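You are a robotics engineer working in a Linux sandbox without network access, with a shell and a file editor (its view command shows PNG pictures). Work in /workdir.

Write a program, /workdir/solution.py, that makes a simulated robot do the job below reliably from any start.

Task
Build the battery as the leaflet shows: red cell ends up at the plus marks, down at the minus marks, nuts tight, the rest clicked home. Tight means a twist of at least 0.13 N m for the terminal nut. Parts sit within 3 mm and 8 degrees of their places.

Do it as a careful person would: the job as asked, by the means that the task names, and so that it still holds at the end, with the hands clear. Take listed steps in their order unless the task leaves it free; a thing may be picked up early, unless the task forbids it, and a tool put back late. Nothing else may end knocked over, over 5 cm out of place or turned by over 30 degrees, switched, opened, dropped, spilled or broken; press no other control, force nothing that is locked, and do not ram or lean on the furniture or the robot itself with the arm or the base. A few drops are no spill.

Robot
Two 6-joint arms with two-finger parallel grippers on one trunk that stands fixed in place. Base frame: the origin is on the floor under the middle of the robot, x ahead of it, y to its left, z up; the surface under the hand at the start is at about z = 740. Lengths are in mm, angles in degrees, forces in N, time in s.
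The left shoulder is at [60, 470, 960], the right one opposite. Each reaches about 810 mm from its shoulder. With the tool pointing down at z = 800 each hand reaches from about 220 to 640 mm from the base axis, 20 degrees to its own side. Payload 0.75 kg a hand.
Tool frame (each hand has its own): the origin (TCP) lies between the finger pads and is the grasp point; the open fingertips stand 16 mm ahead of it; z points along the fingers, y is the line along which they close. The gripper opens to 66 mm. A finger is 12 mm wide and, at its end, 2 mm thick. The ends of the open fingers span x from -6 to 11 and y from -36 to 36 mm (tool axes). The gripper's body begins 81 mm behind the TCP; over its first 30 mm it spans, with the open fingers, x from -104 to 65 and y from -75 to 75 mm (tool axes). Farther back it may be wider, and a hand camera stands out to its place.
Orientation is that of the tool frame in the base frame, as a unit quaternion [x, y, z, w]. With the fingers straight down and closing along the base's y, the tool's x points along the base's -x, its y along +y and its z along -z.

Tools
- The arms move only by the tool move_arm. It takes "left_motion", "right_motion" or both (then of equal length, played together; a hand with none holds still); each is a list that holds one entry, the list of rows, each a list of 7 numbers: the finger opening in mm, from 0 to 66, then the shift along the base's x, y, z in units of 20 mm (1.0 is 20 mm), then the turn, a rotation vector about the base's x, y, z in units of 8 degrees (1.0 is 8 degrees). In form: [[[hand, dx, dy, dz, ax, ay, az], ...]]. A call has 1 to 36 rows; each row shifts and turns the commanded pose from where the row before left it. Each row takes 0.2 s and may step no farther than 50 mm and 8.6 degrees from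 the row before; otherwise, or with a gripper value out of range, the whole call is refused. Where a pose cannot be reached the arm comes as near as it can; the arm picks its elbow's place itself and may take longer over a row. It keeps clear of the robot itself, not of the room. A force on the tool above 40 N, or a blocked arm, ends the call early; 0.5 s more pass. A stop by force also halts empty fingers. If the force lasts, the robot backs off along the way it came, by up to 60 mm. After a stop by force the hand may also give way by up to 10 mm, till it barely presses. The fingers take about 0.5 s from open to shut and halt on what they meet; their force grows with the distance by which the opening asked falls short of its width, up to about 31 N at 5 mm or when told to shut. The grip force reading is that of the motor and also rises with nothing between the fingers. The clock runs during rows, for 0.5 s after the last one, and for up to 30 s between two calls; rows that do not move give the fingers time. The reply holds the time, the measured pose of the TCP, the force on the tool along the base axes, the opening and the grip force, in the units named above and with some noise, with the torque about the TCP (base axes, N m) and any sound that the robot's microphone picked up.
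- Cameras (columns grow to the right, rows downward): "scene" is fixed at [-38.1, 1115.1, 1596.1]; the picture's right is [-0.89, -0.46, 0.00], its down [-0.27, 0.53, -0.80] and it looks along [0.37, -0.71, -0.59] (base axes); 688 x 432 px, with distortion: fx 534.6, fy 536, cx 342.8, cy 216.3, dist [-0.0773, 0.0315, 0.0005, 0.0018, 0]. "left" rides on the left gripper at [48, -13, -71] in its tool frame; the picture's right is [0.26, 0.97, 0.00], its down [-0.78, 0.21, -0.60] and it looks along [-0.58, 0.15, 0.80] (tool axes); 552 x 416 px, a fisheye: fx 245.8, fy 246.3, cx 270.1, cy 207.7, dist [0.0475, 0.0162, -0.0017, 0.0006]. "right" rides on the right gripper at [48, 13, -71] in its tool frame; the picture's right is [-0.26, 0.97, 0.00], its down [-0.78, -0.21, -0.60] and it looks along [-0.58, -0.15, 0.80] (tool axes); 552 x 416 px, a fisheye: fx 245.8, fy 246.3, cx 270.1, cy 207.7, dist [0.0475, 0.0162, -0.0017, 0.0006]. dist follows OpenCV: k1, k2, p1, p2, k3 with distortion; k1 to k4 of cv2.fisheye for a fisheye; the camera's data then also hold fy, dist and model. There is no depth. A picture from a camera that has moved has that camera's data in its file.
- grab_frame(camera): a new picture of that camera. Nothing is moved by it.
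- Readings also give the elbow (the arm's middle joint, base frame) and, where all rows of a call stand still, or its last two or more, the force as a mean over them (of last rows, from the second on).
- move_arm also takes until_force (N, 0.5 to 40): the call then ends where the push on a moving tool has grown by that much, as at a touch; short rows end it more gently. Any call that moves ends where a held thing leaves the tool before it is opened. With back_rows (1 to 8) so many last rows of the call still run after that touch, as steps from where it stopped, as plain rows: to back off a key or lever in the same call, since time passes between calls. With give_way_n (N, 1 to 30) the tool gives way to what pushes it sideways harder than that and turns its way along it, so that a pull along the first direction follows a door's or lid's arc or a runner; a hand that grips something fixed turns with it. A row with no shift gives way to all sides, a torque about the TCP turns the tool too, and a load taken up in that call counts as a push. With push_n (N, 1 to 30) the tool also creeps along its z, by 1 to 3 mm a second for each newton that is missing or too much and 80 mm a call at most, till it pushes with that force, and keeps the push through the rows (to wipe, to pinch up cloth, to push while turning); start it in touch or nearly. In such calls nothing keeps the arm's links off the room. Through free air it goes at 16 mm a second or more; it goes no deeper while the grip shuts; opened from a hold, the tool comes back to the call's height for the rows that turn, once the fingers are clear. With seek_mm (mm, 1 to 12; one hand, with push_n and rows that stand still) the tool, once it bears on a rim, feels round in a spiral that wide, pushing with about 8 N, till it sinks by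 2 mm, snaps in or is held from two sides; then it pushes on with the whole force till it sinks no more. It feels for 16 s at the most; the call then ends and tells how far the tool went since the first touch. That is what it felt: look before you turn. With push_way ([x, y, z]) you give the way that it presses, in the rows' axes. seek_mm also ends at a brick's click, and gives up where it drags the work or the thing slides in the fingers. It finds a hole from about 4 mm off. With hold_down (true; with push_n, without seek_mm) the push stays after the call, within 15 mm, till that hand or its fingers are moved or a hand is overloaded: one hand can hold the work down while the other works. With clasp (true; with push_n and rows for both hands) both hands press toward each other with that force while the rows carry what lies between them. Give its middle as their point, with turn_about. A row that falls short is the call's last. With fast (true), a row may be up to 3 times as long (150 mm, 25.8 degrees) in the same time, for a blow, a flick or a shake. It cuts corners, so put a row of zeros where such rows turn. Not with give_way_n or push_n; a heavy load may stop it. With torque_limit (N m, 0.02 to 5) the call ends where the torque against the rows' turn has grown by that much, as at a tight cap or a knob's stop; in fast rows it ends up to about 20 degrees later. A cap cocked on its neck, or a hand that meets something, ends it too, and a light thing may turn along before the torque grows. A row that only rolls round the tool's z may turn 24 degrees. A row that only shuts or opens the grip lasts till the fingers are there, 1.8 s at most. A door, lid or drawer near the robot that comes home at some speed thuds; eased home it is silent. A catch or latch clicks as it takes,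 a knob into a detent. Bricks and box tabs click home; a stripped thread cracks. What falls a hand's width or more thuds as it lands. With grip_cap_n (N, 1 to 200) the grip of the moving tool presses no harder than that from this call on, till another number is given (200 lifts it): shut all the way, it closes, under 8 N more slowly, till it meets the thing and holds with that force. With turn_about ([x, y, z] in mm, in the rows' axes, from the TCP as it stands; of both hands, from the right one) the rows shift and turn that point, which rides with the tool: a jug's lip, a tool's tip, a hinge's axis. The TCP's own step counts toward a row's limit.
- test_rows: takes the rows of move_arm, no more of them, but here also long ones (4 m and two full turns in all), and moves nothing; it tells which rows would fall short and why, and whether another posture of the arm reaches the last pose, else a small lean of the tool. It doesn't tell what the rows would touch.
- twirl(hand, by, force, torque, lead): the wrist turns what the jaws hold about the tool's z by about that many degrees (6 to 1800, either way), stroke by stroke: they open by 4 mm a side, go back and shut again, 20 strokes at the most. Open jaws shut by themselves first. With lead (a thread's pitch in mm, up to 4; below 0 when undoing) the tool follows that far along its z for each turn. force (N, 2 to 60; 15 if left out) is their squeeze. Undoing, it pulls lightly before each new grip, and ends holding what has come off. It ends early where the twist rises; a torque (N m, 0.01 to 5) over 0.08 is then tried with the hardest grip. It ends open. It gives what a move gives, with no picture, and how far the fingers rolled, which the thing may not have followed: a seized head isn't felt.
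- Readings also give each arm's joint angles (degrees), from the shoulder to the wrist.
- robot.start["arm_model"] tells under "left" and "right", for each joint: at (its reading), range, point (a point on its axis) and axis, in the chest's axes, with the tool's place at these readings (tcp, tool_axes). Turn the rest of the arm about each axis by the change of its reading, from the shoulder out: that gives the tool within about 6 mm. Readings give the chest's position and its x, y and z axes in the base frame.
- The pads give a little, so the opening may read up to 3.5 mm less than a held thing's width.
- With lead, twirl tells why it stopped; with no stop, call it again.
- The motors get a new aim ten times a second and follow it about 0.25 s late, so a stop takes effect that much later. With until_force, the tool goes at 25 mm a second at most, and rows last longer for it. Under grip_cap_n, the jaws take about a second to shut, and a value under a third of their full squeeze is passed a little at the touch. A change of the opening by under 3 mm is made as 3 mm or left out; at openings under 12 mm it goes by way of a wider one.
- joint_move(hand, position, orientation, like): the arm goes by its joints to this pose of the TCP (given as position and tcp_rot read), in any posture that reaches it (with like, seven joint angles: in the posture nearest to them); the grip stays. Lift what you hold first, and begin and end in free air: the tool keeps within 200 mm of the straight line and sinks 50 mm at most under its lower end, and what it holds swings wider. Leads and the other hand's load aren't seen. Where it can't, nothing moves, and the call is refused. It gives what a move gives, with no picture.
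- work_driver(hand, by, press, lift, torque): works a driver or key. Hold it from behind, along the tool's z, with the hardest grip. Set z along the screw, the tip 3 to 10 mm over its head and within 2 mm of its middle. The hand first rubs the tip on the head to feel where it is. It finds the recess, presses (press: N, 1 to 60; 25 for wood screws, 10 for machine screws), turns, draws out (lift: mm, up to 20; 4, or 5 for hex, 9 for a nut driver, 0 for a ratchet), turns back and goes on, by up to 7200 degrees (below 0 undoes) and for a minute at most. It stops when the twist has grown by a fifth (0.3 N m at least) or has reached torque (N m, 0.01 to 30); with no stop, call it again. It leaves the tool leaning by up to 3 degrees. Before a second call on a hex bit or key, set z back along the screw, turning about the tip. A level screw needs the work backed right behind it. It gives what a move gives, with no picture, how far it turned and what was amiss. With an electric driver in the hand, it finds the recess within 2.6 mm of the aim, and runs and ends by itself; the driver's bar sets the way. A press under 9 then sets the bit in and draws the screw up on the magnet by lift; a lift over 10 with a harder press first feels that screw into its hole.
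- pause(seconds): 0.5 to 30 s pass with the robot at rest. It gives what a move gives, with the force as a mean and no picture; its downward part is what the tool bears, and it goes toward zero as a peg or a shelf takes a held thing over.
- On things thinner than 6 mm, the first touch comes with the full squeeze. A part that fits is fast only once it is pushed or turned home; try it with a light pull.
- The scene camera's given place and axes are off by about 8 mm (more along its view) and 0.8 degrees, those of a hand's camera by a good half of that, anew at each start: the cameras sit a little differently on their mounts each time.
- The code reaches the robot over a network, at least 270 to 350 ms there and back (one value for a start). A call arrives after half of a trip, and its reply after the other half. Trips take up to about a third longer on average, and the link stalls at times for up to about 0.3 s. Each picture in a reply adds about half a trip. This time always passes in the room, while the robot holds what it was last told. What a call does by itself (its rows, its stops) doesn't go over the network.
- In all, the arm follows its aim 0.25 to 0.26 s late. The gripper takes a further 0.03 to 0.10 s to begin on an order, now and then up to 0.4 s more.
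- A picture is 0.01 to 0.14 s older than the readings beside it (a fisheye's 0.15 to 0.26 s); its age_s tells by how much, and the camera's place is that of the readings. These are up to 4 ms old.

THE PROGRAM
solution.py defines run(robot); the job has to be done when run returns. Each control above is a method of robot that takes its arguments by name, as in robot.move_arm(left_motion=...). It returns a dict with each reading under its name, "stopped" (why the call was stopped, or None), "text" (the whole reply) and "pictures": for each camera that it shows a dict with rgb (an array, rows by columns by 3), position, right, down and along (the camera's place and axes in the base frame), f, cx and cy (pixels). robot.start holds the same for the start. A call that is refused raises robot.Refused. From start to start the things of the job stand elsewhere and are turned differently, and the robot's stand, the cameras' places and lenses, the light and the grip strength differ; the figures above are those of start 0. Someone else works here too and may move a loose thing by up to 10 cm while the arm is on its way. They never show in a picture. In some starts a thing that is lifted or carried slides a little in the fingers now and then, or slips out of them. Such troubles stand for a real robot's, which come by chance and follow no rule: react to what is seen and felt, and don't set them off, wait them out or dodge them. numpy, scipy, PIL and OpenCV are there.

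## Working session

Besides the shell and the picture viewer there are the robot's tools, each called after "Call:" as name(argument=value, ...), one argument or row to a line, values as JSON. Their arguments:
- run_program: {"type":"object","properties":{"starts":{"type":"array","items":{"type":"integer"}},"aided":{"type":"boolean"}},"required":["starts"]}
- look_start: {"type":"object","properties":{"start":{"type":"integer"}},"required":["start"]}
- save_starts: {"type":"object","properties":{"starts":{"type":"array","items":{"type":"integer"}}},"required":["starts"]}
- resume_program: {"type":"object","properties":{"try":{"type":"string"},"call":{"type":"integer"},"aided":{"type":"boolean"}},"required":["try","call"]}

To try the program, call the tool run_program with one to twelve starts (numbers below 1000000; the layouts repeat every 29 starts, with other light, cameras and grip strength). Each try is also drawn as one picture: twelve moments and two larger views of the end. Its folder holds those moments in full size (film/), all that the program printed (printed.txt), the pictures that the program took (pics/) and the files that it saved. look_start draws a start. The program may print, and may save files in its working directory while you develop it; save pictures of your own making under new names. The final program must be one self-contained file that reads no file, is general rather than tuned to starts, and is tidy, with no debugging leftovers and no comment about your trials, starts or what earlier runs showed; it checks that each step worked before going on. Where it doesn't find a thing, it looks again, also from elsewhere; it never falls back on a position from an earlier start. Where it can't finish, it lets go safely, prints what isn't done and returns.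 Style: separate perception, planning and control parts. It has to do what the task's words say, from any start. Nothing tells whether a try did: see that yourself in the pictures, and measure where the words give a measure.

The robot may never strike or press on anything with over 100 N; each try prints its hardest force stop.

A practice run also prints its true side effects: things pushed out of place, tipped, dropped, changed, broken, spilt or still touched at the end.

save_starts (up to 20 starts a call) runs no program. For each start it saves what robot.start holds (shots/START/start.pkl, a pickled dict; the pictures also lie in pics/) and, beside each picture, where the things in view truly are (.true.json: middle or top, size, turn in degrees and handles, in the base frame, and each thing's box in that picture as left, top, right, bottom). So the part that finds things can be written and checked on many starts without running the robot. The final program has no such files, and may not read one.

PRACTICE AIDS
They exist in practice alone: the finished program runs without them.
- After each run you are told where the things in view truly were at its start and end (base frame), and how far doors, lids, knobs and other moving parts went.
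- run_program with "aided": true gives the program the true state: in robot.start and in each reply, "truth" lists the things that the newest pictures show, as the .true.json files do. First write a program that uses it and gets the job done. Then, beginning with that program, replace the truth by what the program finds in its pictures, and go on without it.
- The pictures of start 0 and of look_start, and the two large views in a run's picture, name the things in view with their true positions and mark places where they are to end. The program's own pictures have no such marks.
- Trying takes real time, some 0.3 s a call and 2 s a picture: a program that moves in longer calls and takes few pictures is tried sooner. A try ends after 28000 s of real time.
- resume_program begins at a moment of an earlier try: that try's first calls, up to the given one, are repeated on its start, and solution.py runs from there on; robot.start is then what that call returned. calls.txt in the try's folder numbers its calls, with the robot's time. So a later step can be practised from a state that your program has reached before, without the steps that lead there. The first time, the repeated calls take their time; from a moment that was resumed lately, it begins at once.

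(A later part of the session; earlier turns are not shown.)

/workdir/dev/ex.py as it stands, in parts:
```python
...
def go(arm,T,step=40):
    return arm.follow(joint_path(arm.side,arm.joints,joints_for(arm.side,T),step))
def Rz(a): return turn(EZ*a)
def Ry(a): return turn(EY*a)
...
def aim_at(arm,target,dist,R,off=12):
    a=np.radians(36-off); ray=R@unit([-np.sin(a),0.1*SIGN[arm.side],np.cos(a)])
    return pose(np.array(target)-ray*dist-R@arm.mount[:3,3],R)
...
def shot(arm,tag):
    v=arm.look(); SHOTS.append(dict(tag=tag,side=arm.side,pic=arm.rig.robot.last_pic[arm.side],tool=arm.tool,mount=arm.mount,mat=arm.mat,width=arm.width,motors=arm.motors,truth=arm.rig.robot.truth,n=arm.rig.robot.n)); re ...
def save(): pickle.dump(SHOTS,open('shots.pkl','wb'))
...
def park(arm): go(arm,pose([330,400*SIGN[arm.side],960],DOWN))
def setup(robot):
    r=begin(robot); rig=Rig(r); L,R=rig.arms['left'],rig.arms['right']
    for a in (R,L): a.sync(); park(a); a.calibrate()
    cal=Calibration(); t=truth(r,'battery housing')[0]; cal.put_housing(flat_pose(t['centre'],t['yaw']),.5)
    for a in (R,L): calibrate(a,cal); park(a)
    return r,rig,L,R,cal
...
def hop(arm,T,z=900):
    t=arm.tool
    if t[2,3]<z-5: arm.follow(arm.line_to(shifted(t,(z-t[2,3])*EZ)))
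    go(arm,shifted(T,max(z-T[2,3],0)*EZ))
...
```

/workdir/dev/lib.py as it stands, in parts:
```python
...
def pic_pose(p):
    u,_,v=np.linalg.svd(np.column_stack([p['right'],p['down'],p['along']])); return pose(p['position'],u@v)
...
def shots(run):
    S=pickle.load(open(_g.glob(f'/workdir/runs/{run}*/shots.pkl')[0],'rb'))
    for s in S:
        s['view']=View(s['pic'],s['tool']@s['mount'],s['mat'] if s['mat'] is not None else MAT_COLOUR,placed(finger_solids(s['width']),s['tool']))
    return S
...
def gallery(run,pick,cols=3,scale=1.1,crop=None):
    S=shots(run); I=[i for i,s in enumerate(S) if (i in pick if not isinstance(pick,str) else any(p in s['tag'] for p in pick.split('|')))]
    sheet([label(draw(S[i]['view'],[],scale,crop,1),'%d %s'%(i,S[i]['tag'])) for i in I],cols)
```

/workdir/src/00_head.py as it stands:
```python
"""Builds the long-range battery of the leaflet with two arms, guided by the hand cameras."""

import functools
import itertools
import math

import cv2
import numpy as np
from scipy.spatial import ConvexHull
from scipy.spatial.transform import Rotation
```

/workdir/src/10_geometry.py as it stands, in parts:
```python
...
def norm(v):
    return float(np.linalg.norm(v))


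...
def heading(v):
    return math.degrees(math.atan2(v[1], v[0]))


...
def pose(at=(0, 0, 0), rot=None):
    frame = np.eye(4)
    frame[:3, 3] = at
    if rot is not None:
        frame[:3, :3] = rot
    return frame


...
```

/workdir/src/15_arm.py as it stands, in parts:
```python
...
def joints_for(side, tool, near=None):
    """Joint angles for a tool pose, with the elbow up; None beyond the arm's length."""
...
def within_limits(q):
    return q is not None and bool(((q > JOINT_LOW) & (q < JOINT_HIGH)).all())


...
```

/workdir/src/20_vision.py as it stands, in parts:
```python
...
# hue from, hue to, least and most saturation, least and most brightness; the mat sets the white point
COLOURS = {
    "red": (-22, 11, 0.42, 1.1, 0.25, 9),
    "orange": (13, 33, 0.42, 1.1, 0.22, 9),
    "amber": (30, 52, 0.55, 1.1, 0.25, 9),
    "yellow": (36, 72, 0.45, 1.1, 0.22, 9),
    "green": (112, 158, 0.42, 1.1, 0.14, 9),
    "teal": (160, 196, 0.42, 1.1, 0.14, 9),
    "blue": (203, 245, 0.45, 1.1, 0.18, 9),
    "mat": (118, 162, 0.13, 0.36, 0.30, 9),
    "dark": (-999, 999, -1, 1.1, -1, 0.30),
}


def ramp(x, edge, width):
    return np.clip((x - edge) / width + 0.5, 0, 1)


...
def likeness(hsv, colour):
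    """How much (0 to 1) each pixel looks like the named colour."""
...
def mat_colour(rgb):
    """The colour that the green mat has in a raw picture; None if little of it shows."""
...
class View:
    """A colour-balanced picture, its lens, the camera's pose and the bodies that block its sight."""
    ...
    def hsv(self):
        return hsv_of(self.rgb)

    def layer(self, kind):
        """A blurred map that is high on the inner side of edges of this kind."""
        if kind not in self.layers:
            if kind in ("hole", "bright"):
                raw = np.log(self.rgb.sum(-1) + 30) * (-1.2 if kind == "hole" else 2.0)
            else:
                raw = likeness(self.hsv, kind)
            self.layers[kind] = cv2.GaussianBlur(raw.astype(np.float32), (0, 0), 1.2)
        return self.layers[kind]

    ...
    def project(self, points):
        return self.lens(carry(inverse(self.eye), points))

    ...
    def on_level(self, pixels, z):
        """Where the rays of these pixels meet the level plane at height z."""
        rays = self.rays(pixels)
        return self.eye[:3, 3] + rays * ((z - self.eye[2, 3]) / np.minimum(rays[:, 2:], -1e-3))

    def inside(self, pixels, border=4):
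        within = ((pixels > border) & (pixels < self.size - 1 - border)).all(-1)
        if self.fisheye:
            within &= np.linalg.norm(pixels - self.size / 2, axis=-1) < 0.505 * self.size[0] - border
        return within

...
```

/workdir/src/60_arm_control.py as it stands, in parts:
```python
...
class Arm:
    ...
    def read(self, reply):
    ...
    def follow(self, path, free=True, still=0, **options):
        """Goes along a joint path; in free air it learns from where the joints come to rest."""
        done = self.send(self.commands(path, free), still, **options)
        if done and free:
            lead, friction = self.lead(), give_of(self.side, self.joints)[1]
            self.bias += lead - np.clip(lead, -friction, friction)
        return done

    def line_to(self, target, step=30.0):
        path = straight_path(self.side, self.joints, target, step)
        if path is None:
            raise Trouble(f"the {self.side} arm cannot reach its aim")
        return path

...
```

View /workdir/tmp/a.png

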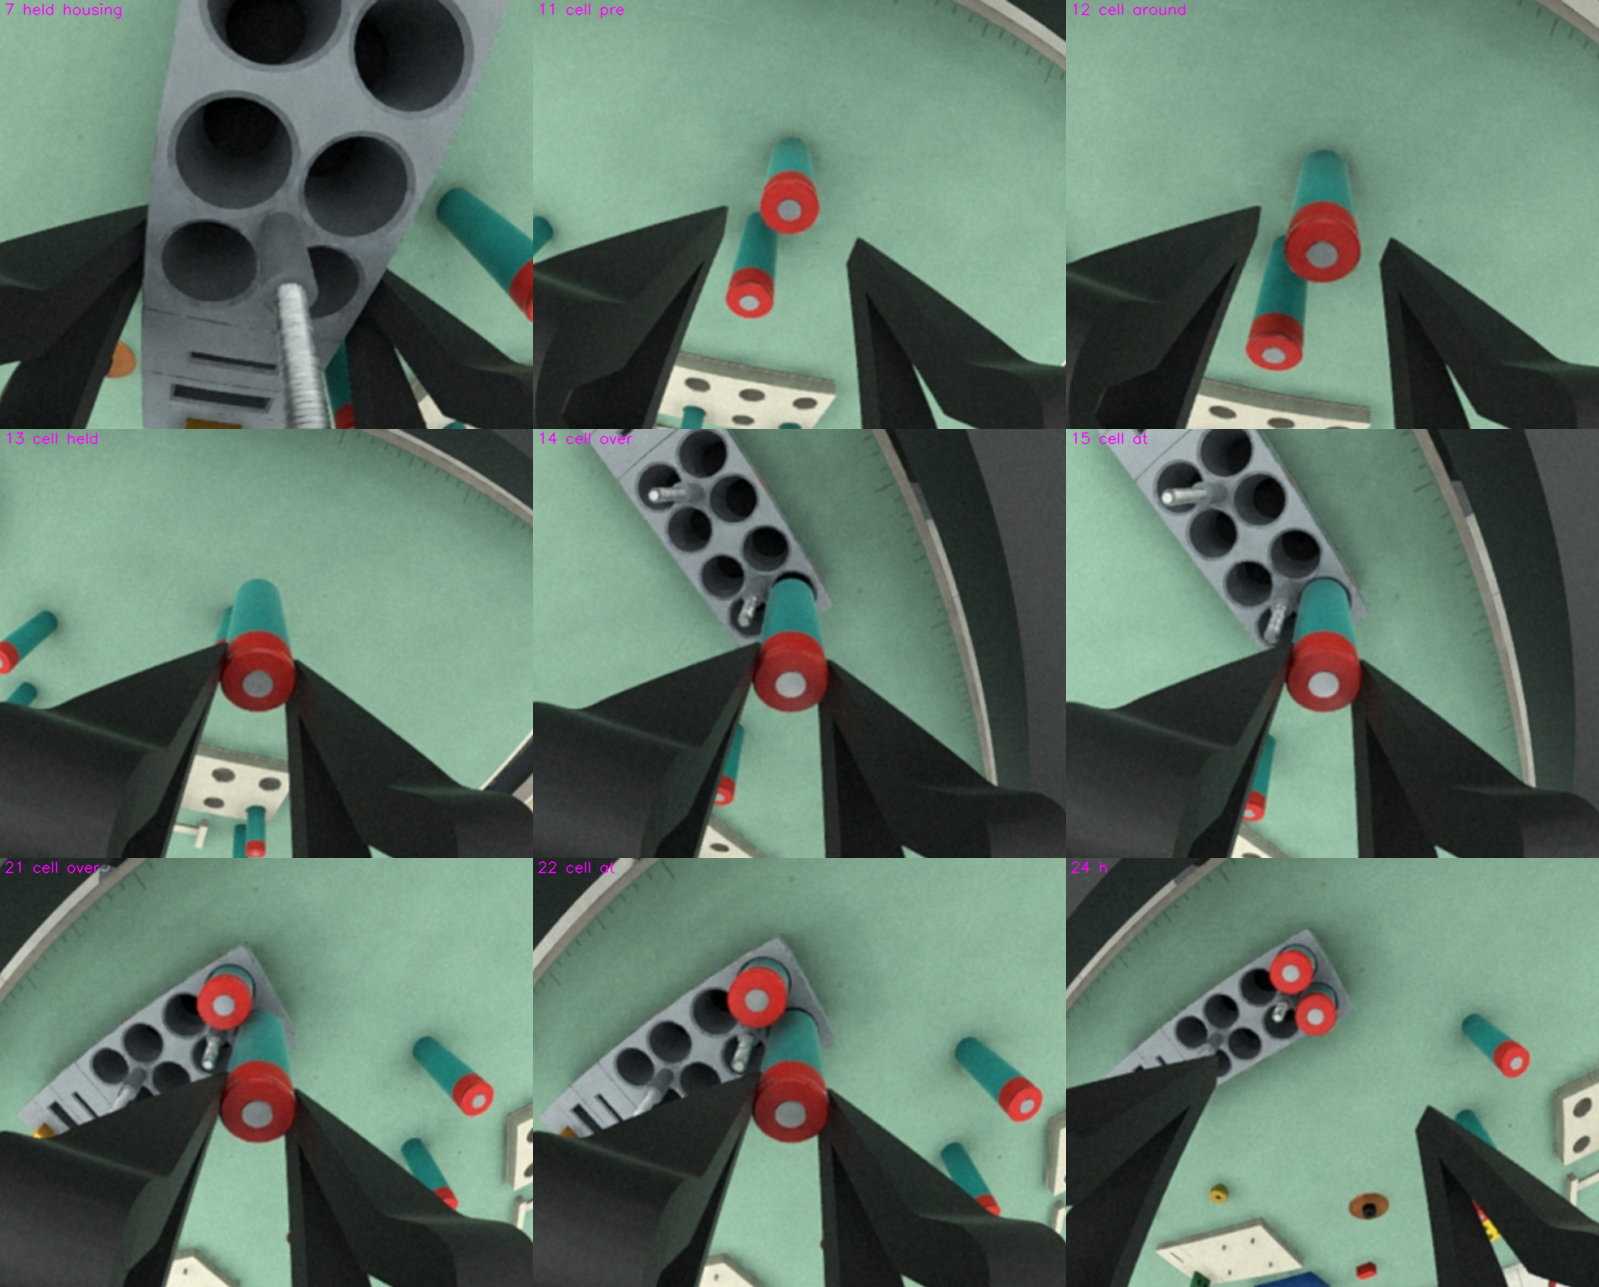

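```bash
cd /workdir; cat > tmp/s1.py <<'E'
import sys; sys.path.insert(0,'/workdir/dev')
from lib import *
import collections
H=collections.defaultdict(list)
for s in range(29):
    o=pickle.load(open(f'shots/{s}/start.pkl','rb'))
    for c in ('left','right'):
        p=o['pictures'][c]; m=mat_colour(p['rgb'])
        if m is None: print('no mat',s,c); continue
        v=View(p,pic_pose(p),m); h,sa,va=v.hsv
        for t in json.load(open(f'shots/{s}/pics/000_{c}.true.json'))['things']:
            x0,y0,x1,y1=t['box']; sl=np.s_[max(y0,0):y1+1,max(x0,0):x1+1]
            hh,ss,vv=h[sl].ravel(),sa[sl].ravel(),va[sl].ravel()
            rng={'battery cell':[(-30,20),(150,210)],'cell spacer':[(25,85)],'copper contact disc':[(0,60)],'terminal nut':[(25,85)],'battery cover':[(190,260)],'balance board':[(100,170)],'blade fuse':[(0,50)],'socket cap':[(-30,20)]}.get(t['name'],[])
            for a,b in rng:
                k=(hh>a)&(hh<b)&(ss>.4)&(vv>.15)
                if k.sum()>25:
                    k&=ss>=np.percentile(ss[k],40)
                    H[t['name'],a].append([np.median(hh[k]),np.median(ss[k]),np.median(vv[k])])
            if t['name']=='battery housing':
                k=(hh>190)&(hh<290)&(vv>.35)
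                if k.sum()>50: H[t['name'],0].append([np.median(hh[k]),np.median(ss[k]),np.median(vv[k])])
            if t['name']=='fittings holder':
                k=(vv>.7)&(ss<.18)
                if k.sum()>50: H[t['name'],0].append([np.median(hh[k]),np.median(ss[k]),np.median(vv[k])])
for k,a in H.items():
    a=np.array(a); print(k,len(a),*[np.percentile(a[:,i],[0,10,50,90,100]) for i in range(3)])
E
python tmp/s1.py
```

```text
Traceback (most recent call last):
  File "/workdir/tmp/s1.py", line 12, in <module>
    x0,y0,x1,y1=t['box']; sl=np.s_[max(y0,0):y1+1,max(x0,0):x1+1]
                ~^^^^^^^
KeyError: 'box'
```

```bash
cd /workdir; sed -i "s/            x0,y0,x1,y1=t\['box'\]/            if 'box' not in t: continue\n            x0,y0,x1,y1=t['box']/" tmp/s1.py; python tmp/s1.py
```

```text
('battery housing', 0) 45 [191.46 191.59 192.94 194.73 210.15] [0.07 0.08 0.09 0.1  0.19] [0.4  0.43 0.56 0.64 0.67]
('battery cell', -30) 306 [2.41 2.8  3.35 3.94 6.21] [0.55 0.61 0.67 0.71 0.76] [0.36 0.64 0.73 0.8  0.87]
('battery cell', 150) 342 [163.62 170.77 172.92 173.9  175.28] [0.43 0.53 0.62 0.72 0.74] [0.26 0.39 0.45 0.49 0.56]
('cell spacer', 25) 40 [50.06 51.17 52.49 56.45 57.34] [0.57 0.61 0.68 0.72 0.76] [0.56 0.6  0.68 0.81 0.86]
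('copper contact disc', 0) 86 [ 3.19 26.23 28.06 31.22 51.64] [0.44 0.55 0.59 0.62 0.7 ] [0.35 0.45 0.76 0.91 0.99]
('terminal nut', 25) 109 [43.42 44.66 46.42 54.99 66.1 ] [0.43 0.55 0.62 0.65 0.69] [0.25 0.61 0.74 0.88 0.96]
('battery cover', 190) 40 [212.45 214.29 215.78 217.28 218.01] [0.53 0.64 0.69 0.72 0.75] [0.3  0.46 0.72 0.77 0.79]
('balance board', 100) 36 [129.21 132.11 133.71 135.31 136.48] [0.42 0.45 0.49 0.52 0.54] [0.28 0.31 0.36 0.39 0.43]
('blade fuse', 0) 2 [21.04 21.07 21.19 21.31 21.35] [0.73 0.73 0.74 0.74 0.74] [0.93 0.93 0.94 0.94 0.94]
```

```bash
cd /workdir; python - <<'E'
s=open('src/20_vision.py').read()
a=s.index('COLOURS = {'); b=s.index('def ramp')
s=s[:a]+'''COLOURS = {
    "red": (-22, 12, 0.42, 1.1, 0.22, 9),
    "orange": (13, 36, 0.42, 1.1, 0.22, 9),
    "amber": (28, 52, 0.50, 1.1, 0.25, 9),
    "yellow": (38, 74, 0.42, 1.1, 0.20, 9),
    "green": (112, 154, 0.38, 1.1, 0.14, 9),
    "teal": (160, 196, 0.40, 1.1, 0.14, 9),
    "blue": (203, 245, 0.42, 1.1, 0.18, 9),
    "slate": (200, 290, 0.05, 0.30, 0.33, 0.85),
    "mat": (118, 162, 0.13, 0.36, 0.30, 9),
    "white": (-999, 999, -1, 0.17, 0.66, 9),
    "dark": (-999, 999, -1, 1.1, -1, 0.30),
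}


'''+s[b:]
open('src/20_vision.py','w').write(s)
E
cat > src/45_survey.py <<'E'
# ======================================================================================
# PERCEPTION 5: what lies where on the table, and where there is room
# ======================================================================================

TABLE_X, TABLE_Y = (185.0, 800.0), (-640.0, 680.0)
TALLEST = 110
# Nothing of a colour stands higher than this above the table
COLOUR_HEIGHTS = {"teal": 76, "red": 76, "green": 46, "yellow": 38, "blue": 33, "orange": 26, "white": 16, "mat": 0}
Blob = collections.namedtuple("Blob", "colour pixel size on_mat whole")


class Glance:
    """What is kept of a picture: its coloured blobs and, for each pixel, how high the thing there can be."""

    def __init__(self, view):
        masks = {colour: (likeness(view.hsv, colour) > 0.5).astype(np.uint8) for colour in [*COLOUR_HEIGHTS, "slate"]}
        heights = np.full(view.rgb.shape[:2], TALLEST, np.uint8)
        for colour, height in COLOUR_HEIGHTS.items():
            heights[masks[colour] > 0] = height
        self.heights = cv2.dilate(cv2.medianBlur(heights, 5), np.ones((3, 3), np.uint8))
        hidden = cv2.morphologyEx((view.hsv[2] < 0.24).astype(np.uint8), cv2.MORPH_OPEN, np.ones((13, 13), np.uint8))
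        self.blobs = [blob for colour, mask in masks.items() if colour not in ("white", "mat")
                      for blob in self.find_blobs(colour, mask, masks["mat"], hidden)]
        self.view = view.without_picture()

    @staticmethod
    def find_blobs(colour, mask, mat, hidden):
        if colour == "slate":
            mask = cv2.morphologyEx(mask, cv2.MORPH_OPEN, np.ones((2, 2), np.uint8))
        joined = cv2.morphologyEx(mask, cv2.MORPH_CLOSE, np.ones((5, 5) if colour == "slate" else (3, 3), np.uint8))
        count, labels, stats, middles = cv2.connectedComponentsWithStats(joined)
        for label in range(1, count):
            x, y, w, h, size = stats[label]
            if size >= 14:
                window = np.s_[max(y - 6, 0):y + h + 6, max(x - 6, 0):x + w + 6]
                blob = (labels[window] == label).astype(np.uint8)
                rim = cv2.dilate(blob, np.ones((11, 11), np.uint8)) > blob
                cut = min(x, y) < 2 or x + w > mask.shape[1] - 2 or y + h > mask.shape[0] - 2
                yield Blob(colour, middles[label], size, mat[window][rim].mean() > 0.1,
                           not cut and hidden[window][rim].mean() < 0.06)

    def shows_free(self, points):
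        pixels = self.view.project(points)
        columns, rows = np.clip(np.round(pixels).astype(int), 0, self.view.size - 1).T
        return self.view.inside(pixels) & (points[:, 2] - TABLE > self.heights[rows, columns])

    def spots(self, mark):
        """Each blob that suits a mark, with its place and the uncertainty of that."""
        colour, least, most, height = mark
        for blob in self.blobs:
            if blob.colour == colour:
                at = self.view.on_level([blob.pixel], TABLE + height)[0]
                ray = at - self.view.eye[:3, 3]
                area = blob.size * (norm(ray) / self.view.focal[0])**2
                if (TABLE_X[0] < at[0] < TABLE_X[1] and TABLE_Y[0] < at[1] < TABLE_Y[1] and -ray[2] > 0.45 * norm(ray)
                        and least * (1 if blob.whole else 0.4) < area < most):
                    yield blob, at, (4 + 0.02 * norm(ray)**2 / -ray[2] + 0.1 * math.sqrt(area)) * (1 if blob.whole else 2)


class Table:
    """All glances at the table so far."""

    def __init__(self):
        self.glances = []

    def add(self, view):
        self.glances.append(Glance(view))

    def free(self, points):
        """Which points some picture shows to be in free air."""
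        free = points[:, 2] - TABLE > TALLEST
        for glance in reversed(self.glances):
            if free.all():
                break
            free[~free] = glance.shows_free(points[~free])
        return free

    def candidates(self, marks):
        """Places where a thing with one of these marks seems to lie, with how well the pictures agree on it."""
        found = []
        for rank, mark in enumerate(marks):
            spots = sorted(((spread, index, blob, at) for index, glance in enumerate(self.glances)
                            for blob, at, spread in glance.spots(mark)), key=lambda spot: spot[0])
            while spots:
                near = [norm(at - spots[0][3]) < spots[0][0] + spread for spread, _, _, at in spots]
                group = list(itertools.compress(spots, near))
                spots = [spot for spot, taken in zip(spots, near) if not taken]
                at = np.average([spot[3] for spot in group], 0, [spot[0]**-2 for spot in group])
                seen = {spot[1] for spot in group}
                against = [index for index, glance in enumerate(self.glances)
                           if index not in seen and glance.shows_free(at[None] - mark[3] * 0.4 * EZ)[0]]
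                votes = min(len(seen), 3) + any(spot[2].on_mat for spot in group) - 1.5 * rank
                found.append((votes - min(len(against), 3), at))
        return sorted(found, key=lambda candidate: -candidate[0])

    def forget(self, marks, at, radius):
        for glance, mark in itertools.product(self.glances, marks):
            gone = [id(blob) for blob, place, spread in glance.spots(mark) if norm((place - at)[:2]) < radius + spread]
            glance.blobs = [blob for blob in glance.blobs if id(blob) not in gone]
E
python - <<'E'
s=open('/workdir/src/20_vision.py').read()
s=s.replace('''    def layer(self, kind):''','''    def without_picture(self):
        bare = copy.copy(self)
        bare.rgb, bare.hsv, bare.layers = None, None, None
        return bare

    def layer(self, kind):''')
open('/workdir/src/20_vision.py','w').write(s)
s=open('/workdir/src/00_head.py').read()
s=s.replace('import functools','import collections\nimport copy\nimport functools')
open('/workdir/src/00_head.py','w').write(s)
E
cat >> dev/ex.py <<'E'
MARKS={'cell':[('red',200,700,70),('teal',600,1700,12)],'spacer':[('yellow',1500,7000,12)],'disc':[('orange',750,2000,4)],'nut':[('yellow',170,560,12)],'cover':[('blue',3500,11000,24)],
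 'fuse':[('orange',330,900,6)],'board':[('green',120,1400,32)],'cap':[('red',200,800,11)],'housing':[('slate',4000,22000,30)]}
def survey(arm,table):
    s=SIGN[arm.side]
    for x,y,lean in ((300,470,0),(300,260,0),(300,40,0),(520,40,25),(560,250,15),(560,470,10)):
        p=np.array([x,s*y,985]); hd=heading(p-SHOULDER[arm.side])
        go(arm,pose(p,Rz(hd)@Ry(-lean)@DOWN@Rz(0 if x<400 else 150*s))); table.add(shot(arm,'survey'))
def closeups(arm,c,tag,dist=135,views=((0,0),(100,0),(-100,0),(0,35),(160,35))):
    hd=heading(c-SHOULDER[arm.side])
    for roll,l0 in views:
        for lean in (l0,l0+10,l0+20,l0+30):
            T=aim_at(arm,c,dist,Rz(hd)@Ry(-lean)@DOWN@Rz(roll),18); q=joints_for(arm.side,T)
            if within_limits(q) and q[2]>32: break
        else: continue
        T[2,3]=max(T[2,3],TABLE+62)
        hop(arm,T,860); arm.follow(arm.line_to(T)); shot(arm,tag)
E
cat > solution.py <<'E'
import sys; sys.path.insert(0,'/workdir/dev')
from ex import *
def run(robot):
  try:
    r,rig,L,R,cal=setup(robot); table=Table()
    for a in (L,R): survey(a,table); park(a)
    C={k:table.candidates(m) for k,m in MARKS.items()}
    for k in C: print(k,[(v,p.round().astype(int).tolist()[:2]) for v,p in C[k][:11]])
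    for k in ('fuse','cap','board','nut','disc','cover'):
        c=min((p for v,p in C[k][:2] if v>=C[k][0][0]-.5),key=lambda p:norm(p-SHOULDER['right'])); closeups(R,c,k,135 if k!='cover' else 170)
    hop(R,R.tool); park(R)
    closeups(L,C['spacer'][0][1],'spacer',170); hop(L,L.tool)
  finally: save()
E
```

```text
(no output)
```

Call:
run_program(
  starts=[13],
  aided=true,
)

```text
start 13: the program ran to its end; ended at 437 s after 184 calls; force stops 0; side effects: none; picture: runs/016_start13/film.png
truly, at the start (base frame, mm): battery housing middle [487.0, 151.0, 786.0], turned -15.0 degrees; battery cell middle [260.0, 407.0, 775.0], turned -127.0 degrees; battery cell middle [336.0, 426.0, 775.0], turned -75.0 degrees; battery cell middle [354.0, 383.0, 775.0], turned 25.0 degrees; battery cell middle [341.0, 207.0, 775.0], turned 156.0 degrees; battery cell middle [455.0, 518.0, 775.0], turned -70.0 degrees; battery cell middle [496.0, 400.0, 779.0], turned -90.0 degrees; battery cell middle [496.0, 350.0, 779.0], turned -90.0 degrees; battery cell middle [485.0, 244.0, 775.0], turned 91.0 degrees; cell spacer middle [603.0, 419.0, 758.0], turned 129.0 degrees; copper contact disc middle [686.0, -263.0, 746.0], turned 156.0 degrees; copper contact disc middle [597.0, 52.0, 746.0], turned 113.0 degrees; terminal nut middle [361.0, -29.0, 747.0], turned -62.0 degrees; terminal nut middle [393.0, -74.0, 747.0], turned 52.0 degrees; battery cover middle [427.0, -308.0, 755.0], turned 174.0 degrees; balance board middle [535.0, -176.0, 762.0], turned -80.0 degrees
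truly, at the end (base frame, mm): battery housing middle [487.0, 151.0, 786.0], turned -15.0 degrees; battery cell middle [260.0, 407.0, 775.0], turned -127.0 degrees; battery cell middle [336.0, 426.0, 775.0], turned -75.0 degrees; battery cell middle [354.0, 383.0, 775.0], turned 25.0 degrees; battery cell middle [341.0, 207.0, 775.0], turned 156.0 degrees; battery cell middle [455.0, 518.0, 775.0], turned -70.0 degrees; battery cell middle [496.0, 400.0, 779.0], turned -90.0 degrees; battery cell middle [496.0, 350.0, 779.0], turned -90.0 degrees; battery cell middle [485.0, 244.0, 775.0], turned 91.0 degrees; cell spacer middle [603.0, 419.0, 758.0], turned 129.0 degrees; copper contact disc middle [686.0, -263.0, 746.0], turned 156.0 degrees; copper contact disc middle [597.0, 52.0, 746.0], turned 113.0 degrees; terminal nut middle [361.0, -29.0, 747.0], turned -62.0 degrees; terminal nut middle [393.0, -74.0, 747.0], turned 52.0 degrees; battery cover middle [427.0, -308.0, 755.0], turned 174.0 degrees; balance board middle [535.0, -176.0, 762.0], turned -80.0 degrees
```

```bash
cd /workdir; cat runs/016_*/log.txt | cut -c1-300; python - <<'E'
import sys; sys.path.insert(0,'/workdir/dev')
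from lib import *
S=shots('016'); print([(i,s['tag']) for i,s in enumerate(S) if i>17])
gallery('016','survey',4,.85)
E
```

```text
  housing right sup 0.94 305 res [ 4.16 -6.66 -3.87] [-1.41  0.18 -1.19] off [ 0.17 -0.12  0.11  0.79 -0.94 -1.22] H [487.03 151.04 -15.11]
  housing left sup 0.95 335 res [-0.18  0.31  2.7 ] [ 0.57 -0.46 -0.82] off [ 0.25  0.3   0.01 -0.47 -0.24 -0.44] H [487.   151.05 -15.12]
  housing left sup 0.96 288 res [ 0.01  0.71 -0.66] [ 1.1  -1.    0.27] off [ 0.67  0.36 -0.14 -1.19 -0.1   0.14] H [486.94 151.05 -15.02]
  housing left sup 0.97 286 res [-0.68 -0.73  0.39] [ 0.17 -0.05 -0.31] off [ 0.76  0.35 -0.09 -1.27 -0.18  0.28] H [486.94 151.06 -15.12]
cell [(4.0, [260, 410]), (4.0, [337, 427]), (4.0, [485, 245]), (4.0, [342, 209]), (4.0, [354, 384]), (4.0, [496, 402]), (4.0, [497, 353]), (4.0, [451, 514]), (2.5, [341, 208]), (2.5, [459, 523]), (2.5, [488, 248])]
spacer [(4.0, [603, 420])]
disc [(4.0, [595, 54]), (4.0, [682, -258]), (3.0, [259, -100])]
nut [(4.0, [362, -27]), (4.0, [392, -73]), (2.0, [567, 148]), (1.0, [562, 113]), (0.0, [608, 123])]
cover [(4.0, [429, -301]), (2.0, [774, -14]), (2.0, [380, -303]), (1.0, [785, 89])]
fuse [(4.0, [259, -97]), (4.0, [678, -253]), (4.0, [584, 49])]
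board [(4.0, [532, -170])]
cap [(4.0, [649, -88]), (3.0, [261, 406]), (2.0, [478, 319]), (2.0, [790, -92]), (2.0, [482, 436]), (1.0, [480, 383]), (1.0, [356, 460]), (1.0, [495, 539]), (1.0, [548, 410]), (1.0, [198, 395]), (0.0, [352, 423])]
housing []
[(18, 'fuse'), (19, 'cap'), (20, 'cap'), (21, 'cap'), (22, 'cap'), (23, 'cap'), (24, 'board'), (25, 'board'), (26, 'board'), (27, 'board'), (28, 'board'), (29, 'nut'), (30, 'nut'), (31, 'nut'), (32, 'nut'), (33, 'nut'), (34, 'disc'), (35, 'disc'), (36, 'disc'), (37, 'disc'), (38, 'disc'), (39, 'cover'), (40, 'cover'), (41, 'cover'), (42, 'cover'), (43, 'cover'), (44, 'spacer'), (45, 'spacer'), (46, 'spacer'), (47, 'spacer'), (48, 'spacer')]
```

```bash
cd /workdir; ls; wc -l src/*.py dev/*.py
```

```text
dev
pics
runs
shots
solution.py
src
start0
tmp
   13 src/00_head.py
  138 src/10_geometry.py
   84 src/15_arm.py
  363 src/20_vision.py
   53 src/25_hand.py
   27 src/30_parts.py
   48 src/40_calibration.py
   99 src/45_survey.py
  179 src/60_arm_control.py
   18 dev/cam.py
   90 dev/ex.py
   48 dev/lib.py
   12 dev/mont.py
   52 dev/x.py
 1224 total
```

```bash
cd /workdir; cat src/00_head.py src/10_geometry.py src/15_arm.py
```

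```text
"""Builds the long-range battery of the leaflet with two arms, guided by the hand cameras."""

import collections
import copy
import functools
import itertools
import math

import cv2
import numpy as np
from scipy.spatial import ConvexHull
from scipy.spatial.transform import Rotation

# ======================================================================================
# GEOMETRY: poses are 4 x 4 matrices, lengths are in mm, angles in degrees
# ======================================================================================

TABLE = 740.0
EX, EY, EZ = np.eye(3)
DOWN = np.diag([-1.0, 1.0, -1.0])
SIDES = ("left", "right")


def norm(v):
    return float(np.linalg.norm(v))


def unit(v):
    v = np.asarray(v, float)
    return v / np.maximum(np.linalg.norm(v, axis=-1, keepdims=True), 1e-12)


def wrap(angle, period=360.0):
    return (angle + period / 2) % period - period / 2


def heading(v):
    return math.degrees(math.atan2(v[1], v[0]))


def bearing(angle):
    return np.array([math.cos(math.radians(angle)), math.sin(math.radians(angle)), 0.0])


def angle_between(a, b):
    return math.degrees(math.acos(np.clip(unit(a) @ unit(b), -1, 1)))


def turn(vector):
    """Rotation matrix of a rotation vector."""
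    return cv2.Rodrigues(np.radians(np.asarray(vector, float)))[0]


def turn_vector(rot):
    return Rotation.from_matrix(rot).as_rotvec(degrees=True)


def turn_onto(a, b):
    """The smallest rotation that takes direction a to direction b."""
    axis = np.cross(unit(a), unit(b))
    return turn(unit(axis if norm(axis) > 1e-9 else np.cross(a, [0.3, 0.5, 0.8])) * angle_between(a, b))


def pose(at=(0, 0, 0), rot=None):
    frame = np.eye(4)
    frame[:3, 3] = at
    if rot is not None:
        frame[:3, :3] = rot
    return frame


def flat_pose(at, yaw):
    return pose(at, turn(EZ * yaw))


def inverse(frame):
    return pose(-frame[:3, :3].T @ frame[:3, 3], frame[:3, :3].T)


def carry(frame, points):
    return np.asarray(points, float) @ frame[:3, :3].T + frame[:3, 3]


def shifted(frame, by):
    return pose(frame[:3, 3] + by, frame[:3, :3])


def turned_about(frame, rot, point):
    return pose(point + rot @ (frame[:3, 3] - point), rot @ frame[:3, :3])


def gap(a, b):
    """Shift and turn, in the outer frame, that take pose a to pose b."""
    return b[:3, 3] - a[:3, 3], turn_vector(b[:3, :3] @ a[:3, :3].T)


def blend(a, b, share):
    shift, spin = gap(a, b)
    return pose(a[:3, 3] + shift * share, turn(spin * share) @ a[:3, :3])


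def nudge(step):
    """Small pose from three shifts and three turns."""
    return pose(step[:3], turn(step[3:]))


class Solid:
    """A convex body: the points p with normals @ p <= offsets."""

    def __init__(self, normals, offsets, corners):
        self.normals, self.offsets, self.corners = normals, offsets, corners
        self.middle = corners.mean(0)
        self.radius = np.linalg.norm(corners - self.middle, axis=1).max()

    @classmethod
    def hull(cls, corners):
        corners = np.asarray(corners, float)
        planes = np.unique(np.round(ConvexHull(corners).equations, 5), axis=0)
        return cls(planes[:, :3], -planes[:, 3], corners)

    @classmethod
    def box(cls, xs, ys, zs):
        return cls.hull(list(itertools.product(xs, ys, zs)))

    @classmethod
    def rod(cls, x, y, radius, zs):
        return cls.hull([bearing(a) * radius + [x, y, z] for a in range(0, 360, 30) for z in zs])

    def moved(self, frame):
        normals = self.normals @ frame[:3, :3].T
        return Solid(normals, self.offsets + normals @ frame[:3, 3], carry(frame, self.corners))

    def distance(self, points):
        """Lower bound of the distance of each point; negative inside."""
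        return (points @ self.normals.T - self.offsets).max(-1)

    def hides(self, eye, points, margin):
        """Which points have this body, grown by margin, between them and the eye."""
        room = self.offsets + margin - self.normals @ eye
        rate = (points - eye) @ self.normals.T
        rate = np.where(np.abs(rate) < 1e-9, 1e-9, rate)
        hit = room / rate
        enter = np.where(rate < 0, hit, 0.0).max(1)
        leave = np.where(rate > 0, hit, 1.0).min(1)
        return enter < np.minimum(leave, 1.0)


def placed(solids, frame):
    return [solid.moved(frame) for solid in solids]


# ======================================================================================
# GEOMETRY: the arm. Joints: waist, shoulder, elbow, forearm roll, wrist pitch, wrist roll
# ======================================================================================

SIGN = {"left": 1, "right": -1}
SHOULDER = {side: np.array([60.0, 470.0 * SIGN[side], 960.0]) for side in SIDES}
UPPER_ARM, FOREARM, HAND_LENGTH, ELBOW_OFFSET = 305.9, 300.0, 199.7, 11.24
JOINT_LOW = np.array([-175.0, -104.0, 2.0, -175.0, -105.0, -175.0])
JOINT_HIGH = np.array([175.0, 70.0, 178.0, 175.0, 126.0, 175.0])


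def arm_frames(side, q):
    """Pose of the tool, and a point on and the direction of each joint's axis."""
    rot = turn(EZ * q[0])
    elbow = SHOULDER[side] + rot @ turn(EY * (q[1] + ELBOW_OFFSET)) @ EZ * UPPER_ARM
    hinge = rot @ EY
    rot = rot @ turn(EY * (q[1] + q[2]))
    wrist, forearm = elbow + rot @ EZ * FOREARM, rot @ EZ
    rot = rot @ turn(EZ * q[3])
    pitch = rot @ EY
    rot = rot @ turn(EY * q[4]) @ turn(EZ * q[5])
    points = np.array([SHOULDER[side], SHOULDER[side], elbow, wrist, wrist, wrist])
    return pose(wrist + rot @ EZ * HAND_LENGTH, rot), points, np.array([EZ, hinge, hinge, forearm, pitch, rot @ EZ])


def forward(side, q):
    return arm_frames(side, q)[0]


def jacobian(side, q):
    """Shift of the TCP and turn of the tool for one degree of each joint."""
    tool, points, axes = arm_frames(side, q)
    return np.vstack([np.radians(np.cross(axes, tool[:3, 3] - points)).T, axes.T])


def joints_for(side, tool, near=None):
    """Joint angles for a tool pose, with the elbow up; None beyond the arm's length."""
    wrist = tool[:3, 3] - tool[:3, 2] * HAND_LENGTH - SHOULDER[side]
    span = norm(wrist)
    if not 120 < span < UPPER_ARM + FOREARM:
        return None
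    upper = math.degrees(math.atan2(math.hypot(wrist[0], wrist[1]), wrist[2])
                         - math.acos((UPPER_ARM**2 + span**2 - FOREARM**2) / (2 * UPPER_ARM * span)))
    bend = math.degrees(math.acos((span**2 - UPPER_ARM**2 - FOREARM**2) / (2 * UPPER_ARM * FOREARM)))
    rest = (turn(EZ * heading(wrist)) @ turn(EY * (upper + bend))).T @ tool[:3, :3]
    q = np.array([heading(wrist), upper - ELBOW_OFFSET, bend + ELBOW_OFFSET, heading(rest[:2, 2]),
                  math.degrees(math.acos(np.clip(rest[2, 2], -1, 1))), heading([-rest[2, 0], rest[2, 1]])])
    if near is not None:
        flipped = q * [1, 1, 1, 1, -1, 1] + [0, 0, 0, 180, 0, 180]
        q = min((near + wrap(option - near) for option in (q, flipped)), key=lambda option: norm(option - near))
    return q


def within_limits(q):
    return q is not None and bool(((q > JOINT_LOW) & (q < JOINT_HIGH)).all())


def eased(count):
    """Shares of a way for about so many rows, the last of them ever shorter."""
    steps = np.cumsum([1.0] * (count - 1) + ([0.6, 0.3, 0.1] if count > 1 else [1.0]))
    return steps / steps[-1]


def straight_path(side, q, target, step=30.0):
    """Joint angles along the straight way of the tool to a pose; None where it leaves the arm's reach."""
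    start, path = forward(side, q), []
    shift, spin = gap(start, target)
    count = max(1, math.ceil(norm(shift) / step), math.ceil(norm(spin) / 7.0))
    for share in eased(count):
        q = joints_for(side, blend(start, target, share), q)
        if q is None:
            return None
        path.append(q)
    return path


def joint_path(side, q, goal, step=40.0):
    """Joint angles along the straight way in joint space, close enough for one row each."""
    fine = [forward(side, q + (goal - q) * share) for share in np.linspace(0, 1, 9)]
    gaps = [gap(a, b) for a, b in zip(fine, fine[1:])]
    count = math.ceil(8 * max(max(norm(shift) / step, norm(spin) / 7.5) for shift, spin in gaps) + 1e-6)
    return [q + (goal - q) * share for share in eased(count)]
```

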